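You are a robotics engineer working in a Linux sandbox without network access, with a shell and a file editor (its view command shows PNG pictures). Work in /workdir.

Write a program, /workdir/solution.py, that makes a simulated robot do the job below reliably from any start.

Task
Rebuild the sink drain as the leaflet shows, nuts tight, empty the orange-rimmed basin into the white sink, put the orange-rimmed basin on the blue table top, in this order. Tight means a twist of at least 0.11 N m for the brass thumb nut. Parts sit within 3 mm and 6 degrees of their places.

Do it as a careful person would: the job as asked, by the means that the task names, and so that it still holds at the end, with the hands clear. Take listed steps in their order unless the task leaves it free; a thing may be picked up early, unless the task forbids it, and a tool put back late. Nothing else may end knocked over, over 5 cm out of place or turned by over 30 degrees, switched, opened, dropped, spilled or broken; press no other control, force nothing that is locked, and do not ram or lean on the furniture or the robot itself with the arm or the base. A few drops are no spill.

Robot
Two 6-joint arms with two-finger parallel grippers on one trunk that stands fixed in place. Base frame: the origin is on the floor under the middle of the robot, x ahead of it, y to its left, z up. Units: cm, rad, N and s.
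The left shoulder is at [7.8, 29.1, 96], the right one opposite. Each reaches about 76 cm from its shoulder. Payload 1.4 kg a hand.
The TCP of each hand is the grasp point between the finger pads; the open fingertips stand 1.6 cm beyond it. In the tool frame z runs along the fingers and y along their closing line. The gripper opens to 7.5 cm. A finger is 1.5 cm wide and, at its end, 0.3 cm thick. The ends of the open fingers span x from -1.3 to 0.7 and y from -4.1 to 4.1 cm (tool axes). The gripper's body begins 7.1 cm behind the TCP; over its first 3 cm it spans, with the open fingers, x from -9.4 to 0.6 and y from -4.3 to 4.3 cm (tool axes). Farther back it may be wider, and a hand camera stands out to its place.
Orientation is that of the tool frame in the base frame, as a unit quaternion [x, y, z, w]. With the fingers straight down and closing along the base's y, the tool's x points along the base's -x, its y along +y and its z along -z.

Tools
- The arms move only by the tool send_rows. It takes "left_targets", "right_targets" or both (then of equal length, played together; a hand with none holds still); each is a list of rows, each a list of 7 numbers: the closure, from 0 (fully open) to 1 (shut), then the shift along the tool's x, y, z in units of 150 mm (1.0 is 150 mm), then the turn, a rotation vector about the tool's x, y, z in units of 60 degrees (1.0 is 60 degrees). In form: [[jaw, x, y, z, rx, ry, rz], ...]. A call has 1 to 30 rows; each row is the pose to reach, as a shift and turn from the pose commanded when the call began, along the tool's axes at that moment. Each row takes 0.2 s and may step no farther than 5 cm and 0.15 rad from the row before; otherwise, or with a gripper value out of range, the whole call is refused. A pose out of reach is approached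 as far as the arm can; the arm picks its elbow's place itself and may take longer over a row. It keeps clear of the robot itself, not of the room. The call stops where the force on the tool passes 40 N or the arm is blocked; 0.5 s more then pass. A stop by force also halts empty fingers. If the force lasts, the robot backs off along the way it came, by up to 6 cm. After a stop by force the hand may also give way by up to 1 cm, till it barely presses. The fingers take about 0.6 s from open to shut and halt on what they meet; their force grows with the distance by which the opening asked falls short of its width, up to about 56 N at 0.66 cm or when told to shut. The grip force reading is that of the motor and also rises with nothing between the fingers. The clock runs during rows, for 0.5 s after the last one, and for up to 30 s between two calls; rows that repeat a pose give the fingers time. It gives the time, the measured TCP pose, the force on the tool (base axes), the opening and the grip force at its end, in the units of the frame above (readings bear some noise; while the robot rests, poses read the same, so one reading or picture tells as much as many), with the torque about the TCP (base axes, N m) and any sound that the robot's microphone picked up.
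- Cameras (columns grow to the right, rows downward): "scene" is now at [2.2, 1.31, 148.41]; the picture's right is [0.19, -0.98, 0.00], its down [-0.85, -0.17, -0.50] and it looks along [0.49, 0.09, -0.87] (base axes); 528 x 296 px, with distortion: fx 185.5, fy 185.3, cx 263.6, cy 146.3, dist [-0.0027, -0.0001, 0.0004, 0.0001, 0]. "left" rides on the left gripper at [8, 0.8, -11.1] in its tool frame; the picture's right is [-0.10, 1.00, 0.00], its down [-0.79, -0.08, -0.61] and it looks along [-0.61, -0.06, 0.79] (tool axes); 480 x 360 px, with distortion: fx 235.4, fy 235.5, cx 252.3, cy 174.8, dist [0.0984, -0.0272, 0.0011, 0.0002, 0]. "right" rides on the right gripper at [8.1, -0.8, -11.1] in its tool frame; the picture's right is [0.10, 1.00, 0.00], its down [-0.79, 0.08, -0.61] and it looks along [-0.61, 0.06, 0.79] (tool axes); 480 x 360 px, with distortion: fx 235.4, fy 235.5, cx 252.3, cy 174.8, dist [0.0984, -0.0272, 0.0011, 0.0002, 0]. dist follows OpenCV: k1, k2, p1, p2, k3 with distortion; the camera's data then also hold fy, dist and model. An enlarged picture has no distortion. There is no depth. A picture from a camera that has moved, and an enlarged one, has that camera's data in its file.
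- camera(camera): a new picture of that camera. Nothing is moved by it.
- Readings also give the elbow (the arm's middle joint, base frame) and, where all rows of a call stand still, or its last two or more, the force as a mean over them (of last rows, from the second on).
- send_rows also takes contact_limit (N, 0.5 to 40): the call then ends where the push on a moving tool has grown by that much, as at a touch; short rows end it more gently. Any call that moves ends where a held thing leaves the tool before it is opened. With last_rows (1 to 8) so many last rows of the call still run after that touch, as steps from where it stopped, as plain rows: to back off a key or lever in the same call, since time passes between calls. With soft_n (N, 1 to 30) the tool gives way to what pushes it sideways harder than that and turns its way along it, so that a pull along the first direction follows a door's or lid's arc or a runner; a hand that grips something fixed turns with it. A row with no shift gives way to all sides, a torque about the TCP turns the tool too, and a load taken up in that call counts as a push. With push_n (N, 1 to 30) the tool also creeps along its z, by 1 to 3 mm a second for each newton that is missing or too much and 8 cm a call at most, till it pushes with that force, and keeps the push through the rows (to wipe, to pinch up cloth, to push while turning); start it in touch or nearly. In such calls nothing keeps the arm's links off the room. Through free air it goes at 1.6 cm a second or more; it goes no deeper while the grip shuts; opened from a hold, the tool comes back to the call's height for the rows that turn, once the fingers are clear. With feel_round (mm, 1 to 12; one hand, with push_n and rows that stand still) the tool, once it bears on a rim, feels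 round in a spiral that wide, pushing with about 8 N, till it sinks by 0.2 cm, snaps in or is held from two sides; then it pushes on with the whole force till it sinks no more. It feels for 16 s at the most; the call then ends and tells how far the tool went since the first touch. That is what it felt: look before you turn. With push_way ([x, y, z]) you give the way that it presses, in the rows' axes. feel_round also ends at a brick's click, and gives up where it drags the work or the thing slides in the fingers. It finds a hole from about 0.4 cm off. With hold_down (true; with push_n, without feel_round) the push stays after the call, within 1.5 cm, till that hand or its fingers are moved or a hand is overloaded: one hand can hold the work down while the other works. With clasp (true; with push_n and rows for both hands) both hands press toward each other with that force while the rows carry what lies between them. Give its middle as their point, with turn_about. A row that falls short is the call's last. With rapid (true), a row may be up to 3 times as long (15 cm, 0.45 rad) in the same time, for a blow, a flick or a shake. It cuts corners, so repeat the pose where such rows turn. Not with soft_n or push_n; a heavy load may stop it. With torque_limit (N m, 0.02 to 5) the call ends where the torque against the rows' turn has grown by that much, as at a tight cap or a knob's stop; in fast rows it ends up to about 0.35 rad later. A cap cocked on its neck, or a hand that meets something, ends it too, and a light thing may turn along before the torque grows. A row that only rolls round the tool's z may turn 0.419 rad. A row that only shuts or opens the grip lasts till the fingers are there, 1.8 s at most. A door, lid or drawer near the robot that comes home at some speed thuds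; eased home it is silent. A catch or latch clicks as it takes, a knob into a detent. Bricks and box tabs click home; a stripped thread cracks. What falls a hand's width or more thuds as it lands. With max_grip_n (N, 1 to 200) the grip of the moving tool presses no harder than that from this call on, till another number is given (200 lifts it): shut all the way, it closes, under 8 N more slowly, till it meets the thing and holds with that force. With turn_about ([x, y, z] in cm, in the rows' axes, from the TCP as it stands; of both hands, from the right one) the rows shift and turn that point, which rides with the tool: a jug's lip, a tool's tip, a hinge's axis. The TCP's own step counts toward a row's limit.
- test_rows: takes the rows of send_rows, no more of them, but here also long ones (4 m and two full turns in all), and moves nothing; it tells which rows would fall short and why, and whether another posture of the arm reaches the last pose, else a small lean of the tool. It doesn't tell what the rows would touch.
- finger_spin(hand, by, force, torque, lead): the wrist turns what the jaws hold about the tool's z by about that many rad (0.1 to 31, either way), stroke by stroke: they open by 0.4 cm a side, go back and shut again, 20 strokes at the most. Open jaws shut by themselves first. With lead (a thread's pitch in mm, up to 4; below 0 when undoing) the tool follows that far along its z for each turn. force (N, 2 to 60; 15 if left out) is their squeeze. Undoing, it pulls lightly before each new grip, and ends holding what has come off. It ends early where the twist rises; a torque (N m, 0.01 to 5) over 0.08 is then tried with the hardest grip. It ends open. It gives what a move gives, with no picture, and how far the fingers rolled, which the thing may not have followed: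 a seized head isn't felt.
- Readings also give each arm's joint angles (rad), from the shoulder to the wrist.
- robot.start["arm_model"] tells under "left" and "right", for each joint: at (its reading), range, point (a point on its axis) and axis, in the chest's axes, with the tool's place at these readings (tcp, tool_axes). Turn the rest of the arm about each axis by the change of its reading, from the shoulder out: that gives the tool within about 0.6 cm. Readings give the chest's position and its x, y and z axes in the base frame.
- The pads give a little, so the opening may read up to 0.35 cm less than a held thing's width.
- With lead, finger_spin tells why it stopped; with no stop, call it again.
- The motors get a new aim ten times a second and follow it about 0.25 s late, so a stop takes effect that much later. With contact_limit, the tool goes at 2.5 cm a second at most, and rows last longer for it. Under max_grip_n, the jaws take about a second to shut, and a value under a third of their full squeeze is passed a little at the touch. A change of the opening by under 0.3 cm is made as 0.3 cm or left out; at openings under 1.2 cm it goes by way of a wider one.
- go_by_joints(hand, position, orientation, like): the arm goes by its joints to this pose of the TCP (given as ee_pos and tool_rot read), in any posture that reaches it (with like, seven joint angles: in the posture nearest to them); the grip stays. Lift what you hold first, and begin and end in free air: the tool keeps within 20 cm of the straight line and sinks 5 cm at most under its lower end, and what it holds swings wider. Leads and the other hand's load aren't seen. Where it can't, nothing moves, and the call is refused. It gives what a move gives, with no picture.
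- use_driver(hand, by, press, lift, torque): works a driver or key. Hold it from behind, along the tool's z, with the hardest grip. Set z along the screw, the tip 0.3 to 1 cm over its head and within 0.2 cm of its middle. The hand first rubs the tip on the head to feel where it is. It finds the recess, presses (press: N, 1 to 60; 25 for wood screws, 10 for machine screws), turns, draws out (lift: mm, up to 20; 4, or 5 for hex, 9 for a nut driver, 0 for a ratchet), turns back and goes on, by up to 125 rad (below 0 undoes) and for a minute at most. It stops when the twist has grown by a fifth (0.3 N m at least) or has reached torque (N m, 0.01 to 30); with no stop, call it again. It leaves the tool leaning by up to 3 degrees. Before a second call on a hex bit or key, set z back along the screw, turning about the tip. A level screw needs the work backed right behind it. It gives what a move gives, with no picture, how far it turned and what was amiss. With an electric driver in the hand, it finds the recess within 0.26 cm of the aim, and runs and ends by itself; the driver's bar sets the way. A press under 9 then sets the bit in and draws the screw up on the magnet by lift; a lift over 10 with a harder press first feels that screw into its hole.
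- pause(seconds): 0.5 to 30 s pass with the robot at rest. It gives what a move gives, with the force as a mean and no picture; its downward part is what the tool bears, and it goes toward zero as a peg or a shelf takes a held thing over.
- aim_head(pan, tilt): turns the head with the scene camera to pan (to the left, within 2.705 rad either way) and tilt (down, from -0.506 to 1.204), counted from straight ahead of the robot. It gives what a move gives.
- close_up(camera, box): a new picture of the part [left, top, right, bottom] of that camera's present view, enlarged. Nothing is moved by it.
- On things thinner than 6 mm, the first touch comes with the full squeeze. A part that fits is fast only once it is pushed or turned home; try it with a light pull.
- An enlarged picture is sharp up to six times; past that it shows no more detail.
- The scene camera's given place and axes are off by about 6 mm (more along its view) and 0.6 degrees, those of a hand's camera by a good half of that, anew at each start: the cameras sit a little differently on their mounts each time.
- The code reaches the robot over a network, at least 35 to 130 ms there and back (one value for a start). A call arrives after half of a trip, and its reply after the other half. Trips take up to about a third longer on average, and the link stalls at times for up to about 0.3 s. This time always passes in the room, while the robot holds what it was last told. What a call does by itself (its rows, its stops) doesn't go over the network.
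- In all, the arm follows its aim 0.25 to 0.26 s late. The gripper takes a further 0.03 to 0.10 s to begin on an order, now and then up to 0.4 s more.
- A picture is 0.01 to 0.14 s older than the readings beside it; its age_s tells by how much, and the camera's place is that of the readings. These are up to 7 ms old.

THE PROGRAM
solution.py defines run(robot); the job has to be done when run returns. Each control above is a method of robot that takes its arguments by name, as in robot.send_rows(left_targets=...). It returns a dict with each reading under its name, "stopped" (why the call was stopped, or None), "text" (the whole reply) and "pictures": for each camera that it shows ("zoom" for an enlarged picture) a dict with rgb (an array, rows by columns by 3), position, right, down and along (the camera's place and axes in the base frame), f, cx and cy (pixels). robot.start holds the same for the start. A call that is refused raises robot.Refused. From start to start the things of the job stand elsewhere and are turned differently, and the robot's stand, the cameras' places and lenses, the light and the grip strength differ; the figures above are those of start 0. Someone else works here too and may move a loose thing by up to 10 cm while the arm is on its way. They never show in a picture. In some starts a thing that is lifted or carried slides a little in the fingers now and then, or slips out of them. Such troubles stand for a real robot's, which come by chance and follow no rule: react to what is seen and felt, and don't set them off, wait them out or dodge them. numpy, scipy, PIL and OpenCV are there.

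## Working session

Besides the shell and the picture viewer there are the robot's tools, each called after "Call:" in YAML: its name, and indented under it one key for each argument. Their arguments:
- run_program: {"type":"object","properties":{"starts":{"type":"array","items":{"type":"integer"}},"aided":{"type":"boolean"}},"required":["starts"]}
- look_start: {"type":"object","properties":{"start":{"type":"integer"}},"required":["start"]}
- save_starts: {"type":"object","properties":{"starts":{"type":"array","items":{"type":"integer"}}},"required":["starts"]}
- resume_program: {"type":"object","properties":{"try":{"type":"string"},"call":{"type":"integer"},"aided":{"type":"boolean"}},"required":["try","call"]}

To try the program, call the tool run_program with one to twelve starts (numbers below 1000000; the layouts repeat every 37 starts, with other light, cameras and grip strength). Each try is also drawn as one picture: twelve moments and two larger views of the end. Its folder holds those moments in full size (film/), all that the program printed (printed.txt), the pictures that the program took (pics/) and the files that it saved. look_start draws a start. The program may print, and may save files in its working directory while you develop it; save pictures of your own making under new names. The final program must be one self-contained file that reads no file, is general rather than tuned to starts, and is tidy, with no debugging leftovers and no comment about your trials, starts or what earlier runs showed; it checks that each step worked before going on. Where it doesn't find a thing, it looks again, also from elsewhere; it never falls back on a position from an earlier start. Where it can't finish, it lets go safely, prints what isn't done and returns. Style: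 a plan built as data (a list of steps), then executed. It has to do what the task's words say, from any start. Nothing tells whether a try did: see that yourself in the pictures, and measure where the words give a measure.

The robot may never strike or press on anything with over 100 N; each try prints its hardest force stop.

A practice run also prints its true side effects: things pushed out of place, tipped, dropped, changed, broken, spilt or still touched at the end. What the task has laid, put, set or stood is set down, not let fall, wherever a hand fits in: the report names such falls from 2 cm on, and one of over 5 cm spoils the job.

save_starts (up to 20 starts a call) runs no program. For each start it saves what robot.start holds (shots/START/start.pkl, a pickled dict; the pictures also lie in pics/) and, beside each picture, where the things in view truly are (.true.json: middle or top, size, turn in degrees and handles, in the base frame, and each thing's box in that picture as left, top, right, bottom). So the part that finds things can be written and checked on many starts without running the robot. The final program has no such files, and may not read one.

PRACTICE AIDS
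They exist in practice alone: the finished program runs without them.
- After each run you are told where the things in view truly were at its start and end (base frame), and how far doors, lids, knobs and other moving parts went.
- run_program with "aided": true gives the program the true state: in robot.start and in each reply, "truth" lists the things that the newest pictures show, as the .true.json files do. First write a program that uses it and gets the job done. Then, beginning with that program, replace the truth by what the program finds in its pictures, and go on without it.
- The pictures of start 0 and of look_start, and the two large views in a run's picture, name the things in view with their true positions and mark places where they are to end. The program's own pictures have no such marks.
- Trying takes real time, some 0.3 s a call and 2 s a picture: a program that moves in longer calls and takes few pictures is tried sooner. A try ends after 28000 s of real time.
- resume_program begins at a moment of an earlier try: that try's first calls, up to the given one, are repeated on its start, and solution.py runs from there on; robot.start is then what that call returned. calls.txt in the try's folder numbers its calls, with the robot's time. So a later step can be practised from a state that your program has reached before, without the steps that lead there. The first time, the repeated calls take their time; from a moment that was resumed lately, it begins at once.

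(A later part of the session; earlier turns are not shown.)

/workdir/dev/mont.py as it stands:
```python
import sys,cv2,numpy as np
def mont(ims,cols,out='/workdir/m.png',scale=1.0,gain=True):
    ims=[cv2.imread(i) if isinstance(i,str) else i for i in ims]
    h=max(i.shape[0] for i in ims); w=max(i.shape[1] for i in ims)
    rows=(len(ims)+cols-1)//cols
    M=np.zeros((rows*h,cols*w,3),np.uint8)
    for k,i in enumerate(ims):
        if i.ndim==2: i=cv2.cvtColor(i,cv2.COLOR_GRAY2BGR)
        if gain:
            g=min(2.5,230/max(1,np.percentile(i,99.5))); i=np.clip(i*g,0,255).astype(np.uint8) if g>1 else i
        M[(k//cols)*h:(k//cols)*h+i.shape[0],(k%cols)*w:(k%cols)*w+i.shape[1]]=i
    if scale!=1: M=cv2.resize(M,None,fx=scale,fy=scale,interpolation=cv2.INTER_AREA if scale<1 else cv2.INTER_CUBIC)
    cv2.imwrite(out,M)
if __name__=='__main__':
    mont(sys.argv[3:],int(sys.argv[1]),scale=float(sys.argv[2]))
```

```bash
cd /workdir/dev; cat src/b_vision.py
```

```text
# ------------------------------------------------------------------ pictures

class View:
    """A picture with its camera's pose and lens."""

    def __init__(self, picture, white=None):
        self.raw = cv2.GaussianBlur(picture["rgb"].astype(np.float32), (0, 0), 0.9)
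        self.height, self.width = self.raw.shape[:2]
        axes = np.array([picture["right"], picture["down"], picture["along"]], float).T
        self.read = Pose(picture["position"], Rotation.from_matrix(axes).as_matrix())
        self.camera = self.read
        self.focal = np.array([picture["f"], picture.get("fy", picture["f"])], float)
        self.middle = np.array([picture["cx"], picture["cy"]], float)
        self.distortion = np.array(picture.get("dist", np.zeros(5)), float)
        self.joints = self.tool = self.solids = None
        self.balance(np.full(3, 170.0) if white is None else white)

    def balance(self, white):
        self.image = ((self.raw + 3) / white).astype(np.float32)

    def pixels(self, points):
        inside = (np.asarray(points, float) - self.camera.p) @ self.camera.R
        depth = np.maximum(inside[..., 2], 1e-3)
        x, y = inside[..., 0] / depth, inside[..., 1] / depth
        r = np.minimum(x * x + y * y, 2.5)
        k1, k2, p1, p2, k3 = self.distortion
        grow = 1 + r * (k1 + r * (k2 + r * k3))
        return np.stack([x * grow + 2 * p1 * x * y + p2 * (r + 2 * x * x),
                         y * grow + 2 * p2 * x * y + p1 * (r + 2 * y * y)], -1) * self.focal + self.middle

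    def rays(self, pixels):
        pixels = np.asarray(pixels, float)
        plain = ((pixels - self.middle) / self.focal).reshape(-1, 1, 2)
        if self.distortion.any():
            plain = cv2.undistortPoints(plain, np.eye(3), self.distortion)
        rays = np.c_[plain.reshape(-1, 2), np.ones(len(plain))] @ self.camera.R.T
        return rays.reshape(pixels.shape[:-1] + (3,))

    def on_level(self, pixels, z):
        rays = self.rays(pixels)
        return self.camera.p + rays * ((z - self.camera.p[2]) / np.minimum(rays[..., 2:], -1e-3))

    def colours(self, pixels):
        grid = np.asarray(pixels, np.float32)
        flat = grid if grid.ndim == 3 else grid.reshape(1, -1, 2)
        found = cv2.remap(self.image, flat[..., 0], flat[..., 1], cv2.INTER_LINEAR, borderMode=cv2.BORDER_REPLICATE)
        return found.reshape(grid.shape[:-1] + (3,))

    def within(self, pixels, border=2):
        u, v = pixels[..., 0], pixels[..., 1]
        return (u >= border) & (v >= border) & (u < self.width - 1 - border) & (v < self.height - 1 - border)

    def sees(self, points):
        """Which points lie in the picture, and not behind the camera's own hand."""
        seen = self.within(self.pixels(points))
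        if self.solids is not None:
            to_tool = self.tool.inverse()
            seen &= ~hidden_by(self.solids, to_tool(self.camera.p), to_tool(points))
        return seen

    def scale(self, point):
        """Pixels for each cm at that point."""
        return self.focal[0] / max(1.0, (point - self.camera.p) @ self.camera.axis)

    def box_round(self, points, zoom=6.0):
        """The box to enlarge to have these points in it."""
        pixels = self.pixels(points)
        size = np.array([self.width, self.height], float)
        low, high = np.clip(pixels.min(0), 0, size), np.clip(pixels.max(0), 0, size)
        half = size / 2 * np.clip(((high - low) / size).max(), 1 / zoom, 1)
        middle = np.clip((low + high) / 2, half, size - half)
        return [float(x) for x in np.r_[middle - half, middle + half]]


def hue(colours):
    """Redness and blueness against green, and brightness, of white-balanced colours."""
    red, green, blue = colours[..., 0], colours[..., 1], colours[..., 2]
    return np.log(red / green), np.log(blue / green), (red + green + blue) / 3


def looks_like(kind, colours):
    """From 0 to 1, how well the colours suit that kind of thing."""
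    red, blue, bright = hue(colours)
    if kind == "cup":
        return ramp(red, -0.33, -0.55) * ramp(blue, 0.25, 0.1)
    if kind == "funnel":
        return ramp(blue, 0.3, 0.45)
    if kind == "sieve":
        return ramp(blue, -0.35, -0.6) * ramp(red, 0.6, 0.45)
    if kind == "nut":
        return ramp(blue, -0.12, -0.3) * ramp(red, 0.6, 0.45)
    if kind in ("ball", "basin"):
        return ramp(red, 0.3, 0.55)
    if kind == "grate":
        return ramp(blue, -0.02, -0.07) * ramp(blue, -0.45, -0.3) * ramp(bright, 0.25, 0.4) * ramp(np.abs(red), 0.2, 0.12)
    if kind == "ring":
        return ramp(bright, 0.34, 0.22) * ramp(np.abs(red), 0.35, 0.22) * ramp(np.abs(blue), 0.35, 0.22)
    return ramp(np.abs(red), 0.22, 0.14) * ramp(np.abs(blue), 0.22, 0.14)


# ------------------------------------------------------------------ fitting round things to a picture

@dataclass(frozen=True)
class Rim:
    """A circle of a thing; its own surface lies inside (1) or outside (-1) of it."""
    radius: float
    z: float
    solid: int = 1
    arc: str = "all"        # or the half that is "near" to or "far" from the camera


RIMS = {
    "cup": [Rim(2.01, 4.0), Rim(1.755, 4.0, -1)],
    "ball": [],
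    "ring": [Rim(2.9, 0.13, 1, "near"), Rim(2.89, 0.67, 1, "far"), Rim(2.44, 0.77, -1, "near"),
             Rim(2.4, 0.03, -1, "far")],
    "funnel": [Rim(2.89, 3.4), Rim(2.2, 3.4, -1), Rim(2.89, 2.7, 1, "near")],
    "sieve": [Rim(2.9, 1.5), Rim(1.78, 1.5, -1), Rim(2.89, 0.98, 1, "near")],
    "grate": [Rim(4.7, 0.3), Rim(4.7, 0.02, 1, "near")],
    "nut": [Rim(0.88, 1.4), Rim(0.26, 1.4, -1), Rim(0.885, 0.0, 1, "near")],
    "basin": [Rim(14.25, 11.5), Rim(12.85, 10.15, -1, "far")],
    "drain": [Rim(FLANGE_RADIUS, 0.0), Rim(4.82, -0.08), Rim(3.03, -0.62)],
    "flange": [Rim(FLANGE_RADIUS, 0.0)],
}


@dataclass
class Fit:
    pose: Pose
    support: float          # the share of the visible outline at which an edge was found
    seen: float             # the share of the outline that is visible
    weight: np.ndarray      # what the edges tell of place and tilt, as an information matrix
    error: float

    def good(self, support=0.6, seen=0.3):
        return self.support >= support and self.seen >= seen


def outline(kind, pose, eye):
    """Points of the thing's edges, tangents and directions into its surface, in its own frame."""
    eye = pose.inverse()(eye)
    if kind == "ball":
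        sight = eye - BALL_RADIUS * UP
        ring = circle(1.0) @ swing(UP, unit(sight)).T
        sine = BALL_RADIUS / norm(sight)
        points = BALL_RADIUS * (UP + ring * np.sqrt(1 - sine ** 2) + unit(sight) * sine)
        return points, np.cross(unit(sight), ring), -ring
    points, tangents, inward = [], [], []
    for rim in RIMS[kind]:
        out = circle(1.0, n=int(np.clip(24 + 16 * rim.radius, 24, 120)))
        facing = out @ eye - rim.radius
        out = out[{"all": np.ones(len(out), bool), "near": facing > 0.5, "far": facing < -0.5}[rim.arc]]
        points.append(out * rim.radius + rim.z * UP)
        tangents.append(np.cross(UP, out))
        inward.append(-rim.solid * out)
    return np.vstack(points), np.vstack(tangents), np.vstack(inward)


def edge_strengths(view, kind, pixels, normals, reach):
    """Along each outward normal: how much each place looks like the thing's edge, and the gradient."""
    steps = np.arange(-reach - 2.5, reach + 2.6, 0.5)
    places = pixels[:, None] + normals[:, None] * steps[None, :, None]
    colours = view.colours(places)
    inner, outer = colours[:, :-10], colours[:, 10:]
    gradient = np.linalg.norm(colours[:, 6:-4] - colours[:, 4:-6], axis=-1)
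    contrast = gradient / (np.linalg.norm(inner + outer, axis=-1) / 2 + 0.15)
    strength = np.tanh(contrast / 0.04) * looks_like(kind, inner) * view.within(places[:, 5:-5])
    ratio = outer.sum(-1) / inner.sum(-1)
    if kind in ("drain", "flange"):
        strength *= ramp(ratio, 1.0, 1.06) * looks_like(kind, outer)
    elif kind == "ring":
        strength *= ramp(ratio, 1.15, 1.5)
    elif kind == "ball":
        strength *= 1 - 0.9 * looks_like(kind, outer)
    peak = np.zeros(gradient.shape, bool)
    peak[:, 1:-1] = (gradient[:, 1:-1] >= gradient[:, :-2]) & (gradient[:, 1:-1] > gradient[:, 2:])
    before, after = np.roll(gradient, 1, 1), np.roll(gradient, -1, 1)
    fine = 0.25 * np.clip((before - after) / np.minimum(before - 2 * gradient + after, -1e-9), -1, 1)
    return strength * peak, steps[5:-5] + fine


def fit(view, kind, guess, spread, tilt=0.02, mask=None):
    """Find the pose of a round thing near a guess; spread and tilt say how far off that may be."""
    sigma = np.r_[np.broadcast_to(spread, 3), tilt, tilt]
    dice = np.random.default_rng(0)
    state = np.zeros(5)

    def posed(x):
        return Pose(guess.p + x[:3], turn(guess.R @ [x[3], x[4], 0]) @ guess.R)

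    first = float(np.clip(2.5 * sigma[:3].max() * view.scale(guess.p), 4, 40))
    result = Fit(guess, 0.0, 0.0, np.zeros((5, 5)), np.inf)
    for stage, reach in enumerate((first, max(4.0, first / 3), 3.0, 2.0)):
        pose = posed(state)
        points, tangents, inward = outline(kind, pose, view.camera.p)
        seen = view.sees(pose(points))
        if mask is not None:
            seen &= mask(pose(points))
        if seen.sum() < 8:
            return result
        points, tangents, inward = points[seen], tangents[seen], inward[seen]
        pixels = view.pixels(pose(points))
        normals = unit(view.pixels(pose(points + 0.01 * tangents)) - pixels)[:, ::-1] * [1, -1]
        normals *= -np.sign(((view.pixels(pose(points + 0.01 * inward)) - pixels) * normals).sum(1))[:, None]
        slope = np.stack([((view.pixels(posed(state + 1e-3 * e)(points)) - pixels) * normals).sum(1)
                          for e in np.eye(5)], 1) * 1e3 * sigma
        strength, offset = edge_strengths(view, kind, pixels, normals, np.ceil(reach))
        rows, columns = np.nonzero(strength > 0.15)
        if len(rows) < 6:
            return result
        prior, step = state / sigma, np.zeros(5)
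        if stage < 2:
            odds = strength[rows, columns] ** 2
            picks = dice.choice(len(rows), (600, 4), p=odds / odds.sum())
            a, b = slope[rows[picks]], offset[rows[picks], columns[picks]]
            steps = np.linalg.solve(a.transpose(0, 2, 1) @ a + 0.3 * np.eye(5),
                                    a.transpose(0, 2, 1) @ b[..., None] - 0.3 * prior[:, None])[..., 0]
            steps[0] = 0
            near = np.max([np.roll(strength, k, 1) * np.exp(-(k / 4.0) ** 2) for k in range(-6, 7)], 0)
            index = np.round(2 * (steps @ slope.T + np.ceil(reach))).astype(int)
            inside = (index >= 0) & (index < near.shape[1])
            score = (near[np.arange(len(near)), np.clip(index, 0, near.shape[1] - 1)] * inside).sum(1)
            step = steps[np.argmax(score - 0.7 * ((steps + prior) ** 2).sum(1))]
        for width in (2.0, 1.5, 1.0, 1.0, 0.8):
            pull = strength * np.exp(-0.5 * ((offset - (slope @ step)[:, None]) / width) ** 2)
            best = pull.argmax(1)
            weight, wanted = pull[np.arange(len(pull)), best], offset[np.arange(len(pull)), best]
            information = slope.T @ (slope * weight[:, None])
            step = np.linalg.solve(information + np.eye(5), slope.T @ (weight * wanted) - prior)
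        state = state + step * sigma
    miss = np.abs(wanted - slope @ step)
    found = (weight > 0.15) & (miss < 1.2)
    return Fit(posed(state), float(found.mean()), float(seen.mean()), information / np.outer(sigma, sigma),
               float(np.median(miss[found])) if found.any() else np.inf)


# ------------------------------------------------------------------ finding things in a picture

# the height at which a thing shows its colour, between which radii, and from where on it must not
PATCHES = {"cup": (2.6, 0, 1.7, 3.7), "ball": (1.1, 0, 0.8, 1.7), "ring": (0.5, 2.4, 2.9, 3.5),
           "funnel": (3.0, 0, 2.5, 3.9), "sieve": (1.4, 1.9, 2.7, 3.5), "grate": (0.3, 3.5, 4.5, 5.2),
           "nut": (0.9, 0, 0.7, 1.5), "basin": (11.3, 13.3, 14.1, 16.5)}


def grid(low, high, z, step):
    x, y = np.meshgrid(np.arange(low[0], high[0], step), np.arange(low[1], high[1], step), indexing="ij")
    return np.stack([x, y, np.full(x.shape, z)], -1)


def patch_scores(view, kind, places):
    """For each place of a grid, up to 1, how well the picture shows such a thing standing there."""
    z, inner, outer, beyond = PATCHES[kind]
    step = places[1, 0, 0] - places[0, 0, 0]
    seen = view.sees(places.reshape(-1, 3) + z * UP).reshape(places.shape[:2]).astype(np.float32)
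    colours = view.colours(view.pixels(places + z * UP))
    like = looks_like(kind, colours)
    if kind == "ring":
        red, _, bright = hue(colours)
        around = cv2.GaussianBlur(np.log(bright) * seen, (0, 0), 1.5 / step) / (cv2.GaussianBlur(seen, (0, 0), 1.5 / step) + 1e-6)
        like = ramp(around - np.log(bright), 0.1, 0.4) * ramp(np.abs(red), 0.45, 0.3)
    steps = np.arange(-int((beyond + 0.7) / step), int((beyond + 0.7) / step) + 1) * step
    radius = np.hypot(*np.meshgrid(steps, steps))

    def mean(low, high, least):
        kernel = ((radius >= low) & (radius <= high)).astype(np.float32)
        total, count = (cv2.filter2D(values.astype(np.float32), -1, kernel, borderType=cv2.BORDER_CONSTANT)
                        for values in (like * seen, seen))
        return total / np.maximum(count, least * kernel.sum())

    scores = mean(inner, outer, 0.6) - 2 * mean(beyond, beyond + 0.7, 0.3)
    return scores - 2 * mean(0, 1.7, 0.3) if kind == "ring" else scores


def best_patch(places, scores):
    """The middle of the best-scoring patch, and its score."""
    best = np.unravel_index(scores.argmax(), scores.shape)
    weights = np.clip(scores - scores[best] + 0.1, 0, None) * (level_distance(places, places[best]) < 1.5)
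    return np.tensordot(weights, places, 2) / weights.sum(), float(scores[best])


def find_leaflet(view, drain):
    """The line x = a y + b on which the white leaflet stands behind the parts, or None."""
    places = grid(drain[:2] + (8, 20), drain[:2] + (34, 44), TABLE_Z, 0.25)[:, ::4]
    pixels = view.pixels(places)
    red, blue, bright = hue(view.colours(pixels))
    white = (np.abs(blue - red) < 0.15) & (blue > -0.1) & (bright > 0.5) & view.within(pixels)
    begins = white[:-4] & white[2:-2] & white[4:]
    feet = np.array([places[column.argmax(), k] for k, column in enumerate(begins.T) if column.any()])
    if len(feet) < 8:
        return None
    lines = [np.polyfit([a[1], b[1]], [a[0], b[0]], 1) for k, a in enumerate(feet) for b in feet[k + 5:]]
    on_line = max((np.abs(np.polyval(line, feet[:, 1]) - feet[:, 0]) < 0.5 for line in lines if abs(line[0]) < 0.5),
                  key=np.sum, default=np.zeros(1))
    return np.polyfit(feet[on_line, 1], feet[on_line, 0], 1) if on_line.sum() >= 8 else None


def finger_corner(view, which, gap):
    """The pixel of the outer corner of a dark finger's end against a brighter ground, or None."""
    ends = view.tool([[0.7, which * (gap / 2 + y), z] for y, z in ((0.3, 1.6), (0.5, 0.1), (0.0, 1.6))])
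    corner, back, inner = view.pixels(ends)
    steps = np.arange(-1.2, 1.2, 0.008) * view.scale(ends[0])
    places = corner + np.stack(np.meshgrid(steps, steps), -1)
    score = 1.0
    for along, other, shares in ((back - corner, inner - corner, np.linspace(0.1, 0.8, 8)),
                                 (inner - corner, back - corner, np.linspace(0.3, 0.7, 3))):
        out = unit(along)[::-1] * [1.2, -1.2]
        out *= -np.sign(out @ other)
        sides = [[hue(view.colours(places + share * along + way * out))[2] for share in shares] for way in (1, -1)]
        score = score * np.clip(np.log(np.divide(*sides)), 0, None).mean(0) * ramp(np.mean(sides[1], 0), 0.9, 0.7)
    if score.max() < 0.02:
        return None
    best = places[np.unravel_index(score.argmax(), score.shape)]
    weights = np.clip(score - 0.8 * score.max(), 0, None) * (np.linalg.norm(places - best, axis=-1) < 4)
    return np.tensordot(weights, places, 2) / weights.sum()


def find_flange(view, around, reach):
    """The middle of a dark disc on the sink's white floor, and that white; None if there is none."""
    step = 0.4
    x, y = np.meshgrid(*[np.arange(-reach - 9, reach + 9, step)] * 2, indexing="ij")
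    places = np.stack([x + around[0], y + around[1], np.full(x.shape, FLOOR_Z)], -1)
    seen = view.sees(places.reshape(-1, 3)).reshape(x.shape).astype(np.float32)
    colours = view.colours(view.pixels(places))
    red, blue, bright = hue(colours)
    level = (np.log(bright) - 2 * np.maximum(0, blue - red - 0.25)).astype(np.float32)
    u, v = np.meshgrid(*[np.arange(-21, 22) * step] * 2, indexing="ij")
    radius, angle = np.hypot(u, v), np.arctan2(v, u)

    def mean(where):
        kernel = (where / where.sum()).astype(np.float32)
        share = cv2.filter2D(seen, -1, kernel, borderType=cv2.BORDER_CONSTANT)
        return cv2.filter2D(level * seen, -1, kernel, borderType=cv2.BORDER_CONSTANT) / (share + 1e-6), share

    contrasts = []
    for k in range(8):
        sector = np.abs(wrap(angle - k * np.pi / 4)) < np.pi / 8
        (inner, inner_seen), (outer, outer_seen) = (mean(sector & (radius > low) & (radius < high))
                                                    for low, high in ((3.8, 5.4), (6.0, 7.6)))
        contrasts.append(np.where(np.minimum(inner_seen, outer_seen) > 0.4, np.minimum(outer - inner, 0.5), 0))
    score = np.sort(contrasts, 0)[1:].mean(0) * (np.maximum(np.abs(x), np.abs(y)) <= reach)
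    best = np.unravel_index(score.argmax(), score.shape)
    if score[best] < 0.2:
        return None
    distance = np.linalg.norm(places - places[best], axis=-1)
    floor = view.pixels(places[(distance > 6.5) & (distance < 9) & (seen > 0)]).round().astype(int)
    whites = view.raw[floor[:, 1], floor[:, 0]] + 3
    return places[best], whites[whites.sum(1) >= np.median(whites.sum(1))].mean(0)


def find_studs(view, drain):
    """The direction in which the drain's two studs stand, or None."""
    angles = np.pi / 2 + np.arange(-0.35, 0.35, 0.005)
    scores = np.zeros(len(angles))
    for way in (0, np.pi):
        feet = drain(STUDS[0, 1] * np.c_[np.cos(angles + way), np.sin(angles + way), 0 * angles])
        across = unit(np.cross(UP, feet - view.camera.p))[:, None]
        middles = feet[:, None] + np.linspace(0.0, 0.8, 9)[:, None] * UP
        seen = view.sees(middles.reshape(-1, 3)).reshape(middles.shape[:2])
        for side in (-1, 1):
            inner, outer = (np.log(hue(view.colours(view.pixels(middles + side * r * across)))[2]) for r in (0.21, 0.29))
            scores += (np.tanh(np.abs(inner - outer) / 0.15) * seen).mean(1)
    return peak(angles, scores) if scores.max() > 1.5 * np.median(scores) else None


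def peak(places, scores):
    """Where the scores are highest, finer than their steps."""
    best = scores.argmax()
    weights = np.clip(scores - (0.8 * scores[best] + 0.2 * np.median(scores)), 0, None)
    weights[np.abs(np.arange(len(scores)) - best) > 12] = 0
    return float(weights @ places / max(weights.sum(), 1e-9))


def find_holes(view, grate, near=None):
    """The direction in which the grate's two holes lie, or None."""
    angles = np.arange(-1.7, 1.7, 0.01) if near is None else near + np.arange(-0.3, 0.3, 0.005)
    scores, count = np.zeros(len(angles)), np.zeros(len(angles))
    for way in (0, np.pi):
        middles = STUDS[0, 1] * np.c_[np.cos(angles + way), np.sin(angles + way), 0 * angles] + 0.16 * UP
        inner, outer = (grate.with_yaw(0.0)(middles[:, None] + shape)
                        for shape in (np.vstack([circle(0.1, n=4), circle(0.22, n=10)]), circle(0.56, 0.14, 14)))
        seen = view.sees(outer.reshape(-1, 3)).reshape(outer.shape[:2]).mean(1) > 0.7
        plate = np.median(view.colours(view.pixels(outer)), 1)
        scores += seen * np.linalg.norm(np.log(view.colours(view.pixels(inner)) / plate[:, None]), axis=-1).mean(1)
        count += seen
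    scores /= np.maximum(count, 1) ** 0.5
    return peak(angles, scores) if scores.max() > max(0.2, 2.5 * np.median(scores)) else None


def find_tabs(view, basin):
    """The direction in which the basin's two orange tabs lie."""
    angles = np.arange(0, np.pi, 0.03)
    turns = angles[:, None] + np.r_[np.linspace(-0.22, 0.22, 9), np.pi + np.linspace(-0.22, 0.22, 9)]
    points = basin + np.stack([15.4 * np.cos(turns), 15.4 * np.sin(turns), np.full(turns.shape, 11.1)], -1)
    seen = view.sees(points.reshape(-1, 3)).reshape(turns.shape)
    scores = (looks_like("basin", view.colours(view.pixels(points))) * seen).sum(1) / np.maximum(seen.sum(1), 9)
    weights = np.clip(scores - 0.8 * scores.max(), 0, None)
    return float(np.angle(weights @ np.exp(2j * angles)) / 2)
```

```bash
cd /workdir; grep -h "probe" runs/031_start3/lines.txt runs/031_start18/lines.txt | cut -c1-200; grep "stroke" runs/031_start3/lines.txt | tail -30 | cut -c1-230
```

```text
[314 606s p68] probe 0 heading -0.003 gap 1.71 [0.03, -0.02, 0.0] nut[38.1 55.7 74.7] y-63.0 t0 nut2[46.9  8.9 67.5] y45.0 t0
[315 607s p68] probe 1 heading -0.018 gap 1.71 [0.09, 0.0, 0.01] nut[38.1 55.7 74.7] y-63.0 t0 nut2[46.9  8.9 67.5] y45.0 t0
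[316 608s p68] probe 2 heading -0.034 gap 1.71 [0.03, 0.01, 0.02] nut[38.1 55.7 74.7] y-63.0 t0 nut2[46.9  8.9 67.5] y45.0 t0
[317 610s p68] probe 3 heading -0.059 gap 1.68 [0.06, -0.02, -0.03] nut[38.1 55.7 74.7] y-63.0 t0 nut2[46.9  8.9 67.5] y45.0 t0
[318 611s p68] probe 4 heading -0.078 gap 1.68 [0.05, -0.03, -0.01] nut[38.1 55.7 74.7] y-63.0 t0 nut2[46.9  8.9 67.5] y45.0 t0
[319 612s p68] probe 5 heading -0.103 gap 1.68 [0.02, -0.03, -0.02] nut[38.1 55.7 74.7] y-63.0 t0 nut2[46.9  8.9 67.5] y45.0 t0
[320 613s p68] probe 6 heading -0.118 gap 1.68 [0.03, -0.03, 0.02] nut[38.1 55.7 74.7] y-63.0 t0 nut2[46.9  8.9 67.5] y45.0 t0
[321 614s p68] probe 7 heading -0.143 gap 1.65 [0.05, -0.02, -0.01] nut[38.1 55.7 74.7] y-63.0 t0 nut2[46.9  8.9 67.5] y45.0 t0
[322 615s p68] probe 8 heading -0.166 gap 1.65 [0.06, 0.0, 0.01] nut[38.1 55.7 74.7] y-63.0 t0 nut2[46.9  8.9 67.5] y46.0 t0
[323 617s p68] probe 9 heading -0.187 gap 1.65 [0.03, 0.02, -0.07] nut[38.1 55.7 74.7] y-63.0 t0 nut2[46.9  8.9 67.5] y46.0 t0
[324 618s p68] probe 10 heading -0.200 gap 1.65 [-0.02, -0.01, -0.01] nut[38.1 55.7 74.7] y-63.0 t0 nut2[46.9  8.9 67.5] y46.0 t0
[325 619s p68] probe 11 heading -0.224 gap 1.62 [0.06, -0.06, -0.01] nut[38.1 55.7 74.7] y-63.0 t0 nut2[46.9  8.9 67.5] y46.0 t0
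[326 620s p68] probe 12 heading -0.245 gap 1.62 [0.05, 0.0, 0.01] nut[38.1 55.7 74.7] y-63.0 t0 nut2[46.9  8.9 67.5] y46.0 t0
[327 621s p68] probe 13 heading -0.262 gap 1.62 [-0.07, 0.03, 0.0] nut[38.1 55.7 74.7] y-63.0 t0 nut2[46.9  8.9 67.5] y46.0 t0
[313 609s p68] probe 0 heading 0.004 gap 1.71 [0.1, 0.02, -0.01] nut[20.9 37.7 74.7] y103.0 t0 nut2[41.9  8.9 67.5] y176.0 t0
[314 610s p68] probe 1 heading -0.002 gap 1.71 [0.04, 0.02, -0.03] nut[20.9 37.7 74.7] y103.0 t0 nut2[41.9  8.9 67.5] y176.0 t0
[315 612s p68] probe 2 heading -0.027 gap 1.69 [-0.06, -0.02, 0.04] nut[20.9 37.7 74.7] y103.0 t0 nut2[41.9  8.9 67.5] y176.0 t0
[316 612s p68] probe 3 heading -0.044 gap 1.69 [0.12, -0.07, 0.02] nut[20.9 37.7 74.7] y103.0 t0 nut2[41.9  8.9 67.5] y176.0 t0
[317 614s p68] probe 4 heading -0.067 gap 1.69 [0.03, -0.09, -0.01] nut[20.9 37.7 74.7] y103.0 t0 nut2[41.9  8.9 67.5] y176.0 t0
[318 614s p68] probe 5 heading -0.082 gap 1.69 [0.05, -0.05, 0.04] nut[20.9 37.7 74.7] y103.0 t0 nut2[41.9  8.9 67.5] y176.0 t0
[319 616s p68] probe 6 heading -0.111 gap 1.68 [0.08, -0.03, 0.02] nut[20.9 37.7 74.7] y103.0 t0 nut2[41.9  8.9 67.5] y176.0 t0
[320 616s p68] probe 7 heading -0.130 gap 1.66 [0.03, -0.01, -0.01] nut[20.9 37.7 74.7] y103.0 t0 nut2[41.9  8.9 67.5] y176.0 t0
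[321 618s p68] probe 8 heading -0.151 gap 1.66 [0.05, 0.01, 0.02] nut[20.9 37.7 74.7] y103.0 t0 nut2[41.9  8.9 67.5] y176.0 t0
[322 619s p68] probe 9 heading -0.170 gap 1.66 [0.08, 0.0, 0.0] nut[20.9 37.7 74.7] y103.0 t0 nut2[41.9  8.9 67.5] y176.0 t0
[323 620s p68] probe 10 heading -0.190 gap 1.65 [0.06, -0.02, 0.01] nut[20.9 37.7 74.7] y103.0 t0 nut2[41.9  8.9 67.5] y176.0 t0
[324 621s p68] probe 11 heading -0.209 gap 1.63 [-0.01, -0.07, -0.02] nut[20.9 37.7 74.7] y103.0 t0 nut2[41.9  8.9 67.5] y177.0 t0
[325 622s p68] probe 12 heading -0.235 gap 1.63 [0.11, -0.04, 0.0] nut[20.9 37.7 74.7] y103.0 t0 nut2[41.9  8.9 67.5] y177.0 t0
[326 623s p68] probe 13 heading -0.254 gap 1.63 [0.0, -0.02, -0.01] nut[20.9 37.7 74.7] y103.0 t0 nut2[41.9  8.9 67.5] y177.0 t0
[271 412s p68] stroke True heading -1.86 gap 1.62 grip 23 T [0.0, 0.15, 0.03] F [-1.  0. -1.] z 67.80 nut[38.1 55.7 74.7] y-63.0 t0 nut2[46.9  8.9 67.9] y118.0 t0
[274 426s p68] stroke True heading -1.85 gap 1.71 grip 22 T [0.01, -0.05, 0.04] F [ 2. -2.  0.] z 67.75 nut[38.1 55.7 74.7] y-63.0 t0 nut2[46.9  8.9 67.9] y-43.0 t0
[277 441s p68] stroke True heading -1.86 gap 1.62 grip 22 T [-0.03, -0.07, 0.02] F [-3.  2.  0.] z 67.42 nut[38.1 55.7 74.7] y-63.0 t0 nut2[46.9  8.9 67.8] y163.0 t0
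[280 456s p68] stroke True heading -1.85 gap 1.71 grip 23 T [0.09, 0.12, 0.07] F [ 1. -1. -0.] z 67.49 nut[38.1 55.7 74.7] y-63.0 t0 nut2[46.9  8.9 67.8] y3.0 t0
[283 470s p68] stroke True heading -1.86 gap 1.62 grip 23 T [0.0, -0.1, 0.04] F [-3.  1.  1.] z 67.55 nut[38.1 55.7 74.7] y-63.0 t0 nut2[46.9  8.9 67.8] y-152.0 t0
[286 485s p68] stroke True heading -1.86 gap 1.71 grip 21 T [0.05, 0.06, 0.01] F [-0. -0.  0.] z 67.62 nut[38.1 55.7 74.7] y-63.0 t0 nut2[46.9  8.9 67.7] y48.0 t0
[289 500s p68] stroke True heading -1.85 gap 1.62 grip 23 T [0.02, 0.02, 0.02] F [-1.  0.  1.] z 67.46 nut[38.1 55.7 74.7] y-63.0 t0 nut2[46.9  8.9 67.7] y-106.0 t0
[292 515s p68] stroke True heading -1.85 gap 1.71 grip 24 T [0.0, 0.07, -0.02] F [-0.  0. -0.] z 67.45 nut[38.1 55.7 74.7] y-63.0 t0 nut2[46.9  8.9 67.7] y94.0 t0
[295 529s p68] stroke True heading -1.86 gap 1.62 grip 22 T [0.05, 0.14, -0.01] F [1. 1. 0.] z 67.52 nut[38.1 55.7 74.7] y-63.0 t0 nut2[46.9  8.9 67.6] y-61.0 t0
[298 544s p68] stroke True heading -1.86 gap 1.71 grip 22 T [0.08, 0.11, 0.03] F [ 0. -0. -1.] z 67.30 nut[38.1 55.7 74.7] y-63.0 t0 nut2[46.9  8.9 67.6] y138.0 t0
[301 559s p68] stroke True heading -1.86 gap 1.62 grip 22 T [-0.05, -0.01, 0.06] F [-2.  1.  0.] z 67.31 nut[38.1 55.7 74.7] y-63.0 t0 nut2[46.9  8.9 67.6] y-16.0 t0
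[304 574s p68] stroke True heading -1.86 gap 1.71 grip 23 T [0.0, -0.06, 0.06] F [-2.  1.  0.] z 67.39 nut[38.1 55.7 74.7] y-63.0 t0 nut2[46.9  8.9 67.5] y-176.0 t0
[307 590s p68] stroke False heading -1.55 gap 1.62 grip 22 T [-0.03, 0.02, -0.01] F [ 1.  0. -0.] z 67.19 nut[38.1 55.7 74.7] y-63.0 t0 nut2[46.9  8.9 67.5] y47.0 t0
[310 599s p68] stroke False heading 0.65 gap 1.68 grip 22 T [-0.01, -0.01, 0.02] F [-2. -0.  1.] z 67.21 nut[38.1 55.7 74.7] y-63.0 t0 nut2[46.9  8.9 67.5] y45.0 t0
[356 660s p75] < best_stroke  [46.94  1.77 66.7 ] = (L 0.30 (0.80 0.70 0.60 0.50 0.40 0.30))  nut[46.9  1.1 68. ] y-123.0 t0 nut2[46.9  8.9 67.5] y46.0 t0
[366 678s p76] stroke True heading -2.00 gap 1.62 grip 22 T [0.03, -0.03, 0.06] F [ 1. -2.  2.] z 67.74 nut[46.9  1.1 67.9] y71.0 t0 nut2[46.9  8.9 67.5] y46.0 t0
[369 693s p76] stroke True heading -2.01 gap 1.68 grip 22 T [-0.02, 0.01, 0.04] F [-4.  2.  0.] z 67.51 nut[46.9  1.1 67.9] y-87.0 t0 nut2[46.9  8.9 67.5] y46.0 t0
[372 707s p76] stroke True heading -2.01 gap 1.62 grip 22 T [0.05, 0.07, 0.06] F [-0.  0. -0.] z 67.64 nut[46.9  1.1 67.9] y110.0 t0 nut2[46.9  8.9 67.5] y46.0 t0
[375 722s p76] stroke True heading -2.01 gap 1.71 grip 23 T [-0.04, -0.03, 0.03] F [-3.  2.  0.] z 67.47 nut[46.9  1.1 67.8] y-51.0 t0 nut2[46.9  8.9 67.5] y46.0 t0
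[378 737s p76] stroke True heading -2.01 gap 1.62 grip 23 T [-0.06, -0.06, 0.01] F [-3.  1.  0.] z 67.63 nut[46.9  1.1 67.8] y155.0 t0 nut2[46.9  8.9 67.5] y46.0 t0
[381 752s p76] stroke True heading -2.01 gap 1.71 grip 22 T [0.07, 0.12, 0.02] F [ 2. -1. -1.] z 67.68 nut[46.9  1.1 67.8] y-6.0 t0 nut2[46.9  8.9 67.5] y46.0 t0
[384 766s p76] stroke True heading -2.01 gap 1.62 grip 23 T [-0.06, -0.09, 0.0] F [-5.  1.  0.] z 67.50 nut[46.9  1.1 67.7] y-161.0 t0 nut2[46.9  8.9 67.5] y46.0 t0
[387 782s p76] stroke True heading -2.01 gap 1.68 grip 23 T [0.06, 0.11, 0.06] F [ 3. -4.  0.] z 67.39 nut[46.9  1.1 67.7] y36.0 t0 nut2[46.9  8.9 67.5] y46.0 t0
[390 797s p76] stroke True heading -2.01 gap 1.62 grip 22 T [0.02, -0.02, 0.05] F [-1. -0. -0.] z 67.52 nut[46.9  1.1 67.7] y-115.0 t0 nut2[46.9  8.9 67.5] y46.0 t0
[393 812s p76] stroke True heading -2.01 gap 1.71 grip 22 T [0.03, -0.03, 0.0] F [-3.  3.  0.] z 67.47 nut[46.9  1.1 67.6] y85.0 t0 nut2[46.9  8.9 67.5] y46.0 t0
[396 827s p76] stroke True heading -2.01 gap 1.62 grip 22 T [-0.07, -0.05, 0.01] F [-4.  3. -0.] z 67.36 nut[46.9  1.1 67.6] y-70.0 t0 nut2[46.9  8.9 67.5] y46.0 t0
[399 843s p76] stroke True heading -2.01 gap 1.71 grip 23 T [0.05, 0.03, 0.02] F [-0.  0. -0.] z 67.33 nut[46.9  1.1 67.6] y130.0 t0 nut2[46.9  8.9 67.5] y46.0 t0
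[402 862s p76] stroke True heading -2.00 gap 1.62 grip 21 T [0.02, -0.17, 0.03] F [-4.  2.  2.] z 67.29 nut[46.9  1.1 67.5] y-25.0 t0 nut2[46.9  8.9 67.5] y46.0 t0
[405 880s p76] stroke False heading -1.56 gap 1.60 grip 22 T [0.03, 0.0, -0.04] F [ 0. -0.  1.] z 67.36 nut[46.9  1.1 67.5] y-136.0 t0 nut2[46.9  8.9 67.5] y46.0 t0
[408 888s p76] stroke False heading 0.73 gap 1.62 grip 21 T [0.07, 0.02, -0.03] F [ 0.  1. -0.] z 67.44 nut[46.9  1.1 67.5] y-139.0 t0 nut2[46.9  8.9 67.5] y46.0 t0
```

```bash
cd /workdir; ls runs | tail -30 | tr '\n' ' '; echo; grep -l "blocked" runs/03*/lines.txt; cat dev/ana.py | head -50; grep -v "fit#" runs/031_start18/lines.txt | grep -n "bear\|blocked" | tail -24 | cut -c1-250
```

```text
030_start16 030_start18 030_start2 030_start3 030_start5 030_start9 031_start11 031_start12 031_start16 031_start18 031_start2 031_start3 031_start5 031_start9 033_start11 033_start122 033_start159 033_start196 033_start233 033_start270 033_start48 033_start85 034_start11 034_start122 034_start159 034_start196 034_start233 034_start270 034_start48 034_start85 
runs/030_start2/lines.txt
runs/031_start18/lines.txt
runs/031_start2/lines.txt
from prog import *
import pickle,glob,json,sys,os
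from mont import mont
np.set_printoptions(precision=2,suppress=True,linewidth=200)
def unpack(x): return Pose(x[1],x[2]) if isinstance(x,tuple) and len(x)==3 and isinstance(x[0],str) else x
def rundir(d):
    a=str(d).split('.'); return glob.glob('/workdir/runs/%03d_start%s'%(int(a[0]),a[1] if len(a)>1 else '*'))[0]
class Run:
    def __init__(s,d=-1):
        s.dir=rundir(d)
        s.__dict__.update(pickle.load(open(s.dir+'/log.pkl','rb'))); s.pics=sorted(glob.glob(s.dir+'/pics/*.png'),key=lambda f:int(os.path.basename(f).split('_')[0]))
        s.off=len(s.pics)-getattr(s,'npic',len(s.pics))
    def bgr(s,i): return cv2.imread(s.pics[i+s.off])
    def pic(s,i):
        p=json.load(open(s.pics[i+s.off][:-4]+'.json')); p['rgb']=s.bgr(i)[:,:,::-1]; return p
    def view(s,m):
        v=View(s.pic(m['index']),m['white']); v.__dict__.update({k:unpack(x) for k,x in m.items()}); return v
def show(v): return (255*(v.image[:,:,::-1]/max(.6,np.percentile(v.image,99))).clip(0,1)**.8).astype(np.uint8)
def draw(v,kind,pose,im=None,rims=None,col=(0,0,255)):
    im=show(v) if im is None else im
    P=pose(outline(kind,pose,v.camera.p)[0])
    for u in v.pixels(P[v.sees(P)]): cv2.circle(im,tuple(np.int32(u*16).tolist()),10,col,-1,cv2.LINE_AA,4)
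    return im
def pics(R,idx,cols=4,scale=0.7):
    ims=[]
    for i in idx:
        F=[f for f in R.fits if f['view']['index']==i]
        if F:
            v=R.view(F[-1]['view']); im=show(v); last={f['kind']:f for f in F}
            for f in last.values(): draw(R.view(f['view']),f['kind'],unpack(f['pose']),im,f['rims'] and [Rim(*r) for r in f['rims']],(0,0,255) if f['support']>.6 else (255,0,255))
        else: im=show(View(R.pic(i)))
        cv2.putText(im,str(i),(3,22),0,0.8,(0,255,0),2); ims.append(im)
    mont(ims,cols,scale=scale,gain=False)
if __name__=='__main__':
    pics(Run(sys.argv[1]),eval('np.r_[%s]'%sys.argv[2]),int(sys.argv[3]) if len(sys.argv)>3 else 4,float(sys.argv[4]) if len(sys.argv)>4 else 0.7)
469:[439 942s p83] bear True miss [ 0.03 -0.21 -0.27] 0.011 sag [-0.   -0.02 -0.02  0.04 -0.14  0.04] F [ 0. -0. -6.] gap 1.89 held [ 39.32 -29.07  80.63] ax[-0.2 -0.6] basin[ 38.9 -29.7  85.7] y-17.0 t1
470:[440 944s p83] bear True miss [ 0.61 -0.42 -0.04] 0.034 sag [-0.   -0.02 -0.02  0.01 -0.14  0.04] F [ 0. -0. -6.] gap 1.89 held [ 38.08 -24.16  80.31] ax[ 1.6 -1.1] basin[ 37.9 -24.8  85.3] y-18.0 t1
471:[441 946s p83] bear True miss [ 0.61 -0.52  0.23] 0.039 sag [-0.   -0.02 -0.02 -0.01 -0.13  0.03] F [ 0. -0. -7.] gap 1.89 held [ 37.69 -19.39  80.08] ax[ 1.7 -1.5] basin[ 37.5 -20.1  85.1] y-19.0 t1
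472:[442 948s p83] bear True miss [ 1.01 -0.4   0.29] 0.054 sag [-0.   -0.02 -0.02 -0.05 -0.13  0.04] F [ 0. -0. -7.] gap 1.89 held [ 36.65 -14.89  79.83] ax[ 2.8 -1.2] basin[ 36.6 -15.5  84.9] y-19.0 t3
473:[443 950s p83] bear True miss [ 1.12 -0.37  0.57] 0.055 sag [-0.01 -0.03 -0.03 -0.08 -0.11  0.03] F [ 0. -1. -6.] gap 1.89 held [ 36.09 -10.3   79.49] ax[ 2.9 -1. ] basin[ 36.  -10.8  84.5] y-20.0 t3
474:[444 951s p83] bear True miss [ 1.12 -0.08  0.54] 0.053 sag [-0.   -0.03 -0.03 -0.11 -0.09  0.04] F [ 0. -0. -6.] gap 1.89 held [35.61 -6.01 79.36] ax[ 2.8 -0.3] basin[35.4 -6.5 84.4] y-20.0 t3
475:[445 953s p83] bear True miss [1.21 0.11 0.85] 0.058 sag [-0.   -0.03 -0.04 -0.14 -0.06  0.04] F [-0. -1. -6.] gap 1.89 held [35.07 -1.62 78.93] ax[ 3.2 -0. ] basin[34.9 -2.  83.9] y-21.0 t4
476:[446 955s p83] bear True miss [ 0.79 -0.    0.49] 0.041 sag [-0.   -0.03 -0.04 -0.16 -0.04  0.04] F [-1. -1. -5.] gap 1.89 held [35.27  3.09 79.33] ax[2.  0.2] basin[35.   2.7 84.3] y-21.0 t3
477:[447 957s p83]   >> send_rows stopped in row 6 (right hand): the arm was blocked; the commanded pose is now the measured one
478:[447 957s p83] bear False miss [2.46 3.09 3.41] 0.193 sag [-0.   -0.03 -0.04 -0.16 -0.04  0.04] F [ 1.  0. -3.] gap 1.91 held [32.39  3.08 74.4 ] ax[6.7 8.6] basin[32.6  3.6 79.4] y-22.0 t12
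479:[448 960s p83]   >> send_rows stopped in row 7 (right hand): the arm was blocked; the commanded pose is now the measured one
480:[448 960s p83] bear False miss [2.55 2.45 2.93] 0.157 sag [-0.   -0.03 -0.04 -0.16 -0.04  0.04] F [-2. -2. -8.] gap 1.91 held [32.24  4.29 75.35] ax[5.7 6.6] basin[32.1  4.6 80.2] y-21.0 t11
484:[450 962s p84] bear True miss [-3.52 -4.   -4.64] 0.288 sag [-0.01 -0.03 -0.04 -0.1  -0.01 -0.02] F [ 1.  2. -6.] gap 1.91 held [38.52  5.37 84.22] ax[-4.2 -7.8] basin[37.4  4.4 89. ] y-22.0 t7
485:[451 964s p84] bear True miss [-3.02 -2.57 -2.06] 0.204 sag [-0.03 -0.05 -0.06 -0.04 -0.01 -0.08] F [-2.  0. -7.] gap 1.91 held [38.89 -1.67 81.02] ax[-3.8 -3.1] basin[37.9 -2.2 86. ] y-22.0 t4
486:[452 966s p84] bear True miss [-3.23 -1.48 -1.64] 0.214 sag [-0.05 -0.05 -0.11  0.02  0.01 -0.14] F [ 0.  1. -6.] gap 1.91 held [40.45 -7.95 81.09] ax[-6.7 -1.8] basin[39.2 -8.4 86.1] y-22.0 t6
487:[453 968s p84] bear True miss [-3.56 -0.06 -1.52] 0.216 sag [-0.04 -0.04 -0.16  0.08  0.04 -0.2 ] F [-0.  0. -6.] gap 1.91 held [ 41.92 -14.73  81.04] ax[-9.   1.3] basin[ 40.5 -14.9  86. ] y-21.0 t9
488:[454 970s p84] bear True miss [-3.64  1.48 -1.03] 0.225 sag [-0.03 -0.04 -0.19  0.14  0.08 -0.21] F [-0.  1. -6.] gap 1.91 held [ 42.65 -21.65  80.19] ax[-10.4   5.6] basin[ 41.1 -21.5  85.2] y-18.0 t13
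489:[455 971s p84] bear True miss [-2.9   2.23 -0.12] 0.210 sag [-0.01 -0.05 -0.21  0.2   0.11 -0.17] F [ 1.  0. -7.] gap 1.91 held [ 42.06 -27.47  79.  ] ax[-8.9  7.6] basin[ 40.7 -27.1  84. ] y-15.0 t13
490:[456 973s p84] bear True miss [-1.6   1.82  0.55] 0.161 sag [-0.01 -0.06 -0.22  0.26  0.13 -0.11] F [-0.  0. -5.] gap 1.91 held [ 40.97 -31.71  78.63] ax[-6.3  6.3] basin[ 39.9 -31.5  83.7] y-13.0 t10
491:[457 975s p84] bear True miss [-0.19  0.84  0.75] 0.096 sag [ 0.   -0.08 -0.22  0.29  0.13 -0.05] F [-0. -1. -5.] gap 1.91 held [ 39.66 -35.04  79.11] ax[-3.  3.] basin[ 38.9 -35.3  84. ] y-12.0 t6
493:[459 977s p85] bear True miss [-0.59  0.21  0.1 ] 0.031 sag [-0.   -0.09 -0.21  0.3   0.15 -0.04] F [-0. -1. -5.] gap 1.91 held [ 40.3  -34.19  78.17] ax[-1.4  0.4] basin[ 39.7 -34.8  83.1] y-15.0 t3
494:[460 978s p85] bear True miss [-0.65 -0.05  0.04] 0.008 sag [-0.02 -0.1  -0.2   0.31  0.15 -0.05] F [-1. -2. -6.] gap 1.91 held [ 40.38 -33.96  76.6 ] ax[-0.4  0.2] basin[ 39.9 -34.5  81.6] y-16.0 t2
495:[461 980s p85] bear True miss [-0.45 -0.22  0.19] 0.007 sag [-0.03 -0.11 -0.2   0.32  0.15 -0.06] F [-1. -1. -6.] gap 1.91 held [ 40.09 -33.73  75.28] ax[-0.  -0.1] basin[ 39.7 -34.3  80.2] y-16.0 t2
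496:[462 981s p85] bear True miss [-0.24 -0.3  -0.05] 0.017 sag [-0.04 -0.11 -0.19  0.31  0.15 -0.07] F [-1.  0. -4.] gap 1.91 held [ 39.85 -33.56  75.02] ax[ 0.5 -0.8] basin[ 39.5 -34.1  80. ] y-16.0 t1
```

```bash
cd /workdir; grep -v "fit#" runs/031_start2/lines.txt | grep -n -B3 -A3 "blocked" | cut -c1-230 | head -40; grep -v "fit#" runs/030_start2/lines.txt | grep -n -B2 -A1 "blocked" | cut -c1-230 | head -20; cat dev/e11.py | head -40
```

```text
45-[51 87s p15] bear True miss [ 0.85 -0.37  0.47] 0.040 sag [ 0.   -0.03 -0.04 -0.09 -0.1   0.04] F [ 0. -0. -6.] gap 1.87 held [ 45.88 -20.34  79.19] ax[ 2. -1.] basin[ 47.1 -18.8  85.1] y-17.0 t3
46-[52 89s p15] bear True miss [ 0.8  -0.4   0.49] 0.043 sag [-0.   -0.04 -0.04 -0.12 -0.08  0.04] F [ 1. -1. -7.] gap 1.87 held [ 45.64 -15.36  79.2 ] ax[ 2.1 -1.1] basin[ 46.8 -13.9  85. ] y-18.0 t3
47-[53 91s p15] bear True miss [ 0.78 -0.25  0.3 ] 0.038 sag [-0.   -0.03 -0.04 -0.14 -0.06  0.04] F [ 0. -0. -6.] gap 1.87 held [ 45.45 -10.62  79.44] ax[ 1.7 -0.7] basin[46.5 -9.1 85.1] y-17.0 t2
48:[54 93s p15]   >> send_rows stopped in row 6 (right hand): the arm was blocked; the commanded pose is now the measured one
49-[54 93s p15] bear False miss [4.18 2.2  4.05] 0.226 sag [-0.   -0.03 -0.04 -0.14 -0.06  0.04] F [ 0.  0. -4.] gap 1.89 held [40.22 -9.64 73.33] ax[11.   6.5] basin[42.3 -7.4 78.8] y-20.0 t13
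50-[55 95s p15] bear True miss [-1.83 -1.76 -3.66] 0.164 sag [ 0.   -0.   -0.03 -0.08 -0.01  0.02] F [-1. -1. -7.] gap 1.87 held [49.05 -3.44 85.75] ax[-6.4 -6.7] basin[49.2 -2.6 91.1] y-18.0 t9
51-[56 97s p15] bear True miss [-0.9  -0.6  -1.83] 0.071 sag [ 0.01  0.02 -0.02 -0.05  0.    0.04] F [-1. -1. -7.] gap 1.87 held [47.41 -0.32 82.56] ax[-3.4 -1.6] basin[47.8  1.1 87.9] y-18.0 t4
52-[57 99s p15] bear True miss [-0.09 -0.06 -0.73] 0.028 sag [ 0.01  0.03 -0.02 -0.05  0.01  0.07] F [-1. -2. -8.] gap 1.87 held [46.11  3.68 80.82] ax[-1.   0.2] basin[46.8  5.3 86.1] y-19.0 t1
53:[58 101s p15]   >> send_rows stopped in row 6 (right hand): the arm was blocked; the commanded pose is now the measured one
54-[58 101s p15] bear False miss [1.39 1.51 1.7 ] 0.127 sag [ 0.01  0.03 -0.02 -0.05  0.01  0.07] F [-1. -0. -2.] gap 1.85 held [43.55  6.18 76.94] ax[2.9 6.1] basin[44.8  8.6 82.8] y-18.0 t5
55-[59 103s p15] bear True miss [0.5  0.31 2.06] 0.059 sag [ 0.01 -0.01 -0.02 -0.06  0.    0.03] F [-0.  1. -6.] gap 1.87 held [45.22  7.57 77.4 ] ax[2.6 0.7] basin[46.3  9.1 82.7] y-23.0 t2
56-[60 103s p16] sight_basin_held sup 0.75 seen 1.00 at [44.37  7.61 77.77] ax[3.  1.4]  held [45.22  7.57 77.4 ] ax[2.6 0.7] basin[46.3  9.1 82.7] y-23.0 t2
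48-[54 93s p15] bear True miss [ 0.67 -0.26  0.29] 0.032 sag [-0.   -0.04 -0.05 -0.15 -0.04  0.04] F [-1. -1. -5.] gap 1.89 held [45.42 -5.84 79.43] ax[ 1.5 -0.3] basin[46.5 -4.4 84.9] y-18.0 t1
49-[55 95s p15] bear True miss [ 0.44 -0.2   0.16] 0.028 sag [-0.   -0.03 -0.05 -0.16 -0.02  0.04] F [-0.  0. -6.] gap 1.89 held [45.5  -0.99 79.69] ax[ 1.2 -0.6] basin[46.6  0.4 85. ] y-19.0 t1
50:[56 97s p15]   >> send_rows stopped in row 6 (right hand): the arm was blocked; the commanded pose is now the measured one
51-[56 97s p15] bear False miss [2.3  1.66 2.9 ] 0.146 sag [-0.   -0.03 -0.05 -0.16 -0.02  0.04] F [-0. -1. -4.] gap 1.87 held [42.39  1.17 75.37] ax[6.3 5.2] basin[44.2  3.4 81.2] y-19.0 t6
52:[57 100s p15]   >> send_rows stopped in row 7 (right hand): the arm was blocked; the commanded pose is now the measured one
53-[57 100s p15] bear False miss [2.13 1.74 2.65] 0.128 sag [-0.   -0.03 -0.05 -0.16 -0.02  0.04] F [-1.  1. -6.] gap 1.89 held [42.77  1.13 75.8 ] ax[5.8 4.4] basin[44.2  3.2 81.2] y-19.0 t7
--
55-[57 100s p15] FAILED empty the basin into the sink the arm was stopped with the basin
56-[58 100s p16] sight_basin_held sup 0.67 seen 1.00 at [41.85  1.43 76.46] ax[6.3 4.5]  held [42.77  1.13 75.8 ] ax[5.8 4.4] basin[44.2  3.2 81.3] y-19.0 t7
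57:[59 102s p16]   >> send_rows stopped in row 7 (right hand): the arm was blocked; the commanded pose is now the measured one
58-[59 102s p16] bear False miss [1.57 1.06 1.89] 0.085 sag [-0.   -0.03 -0.05 -0.16 -0.02  0.04] F [-2. -2. -7.] gap 1.89 held [41.11 -5.15 73.41] ax[9.5 5.7] basin[42.8 -2.9 78.8] y-20.0 t11
59:[60 104s p16]   >> send_rows stopped in row 5 (right hand): the arm was blocked; the commanded pose is now the measured one
60-[60 104s p16] bear False miss [0.67 0.82 0.46] 0.031 sag [-0.   -0.03 -0.05 -0.16 -0.02  0.04] F [-1. -0. -8.] gap 1.89 held [42.44 -4.61 75.35] ax[6.7 4.8] basin[43.8 -2.5 80.7] y-19.0 t8
from ana import *
for r in sys.argv[1:]:
    R=Run(r)
    for k,f in enumerate(R.fits):
        if f['spread']==0.2 and f['tilt'] in (0.04,1e-3) and f['view']['joints'] is not None and unpack(f['guess']).p[2]>67.5:
            v=R.view(f['view']); g=unpack(f['guess']); out=[]
            for sp,t in ((.08,.012),(.2,.04),(.5,.15)):
                x=fit(v,f['kind'],g,sp,t if f['kind']!='ball' else 1e-3); out.append('%s %s s%.2f e%.2f'%(x.pose.p-g.p,np.degrees((x.pose.axis-g.axis)[:2]).round(1),x.support,x.error))
            print(r,f['kind'],f['view']['index'],' | '.join(out))
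```

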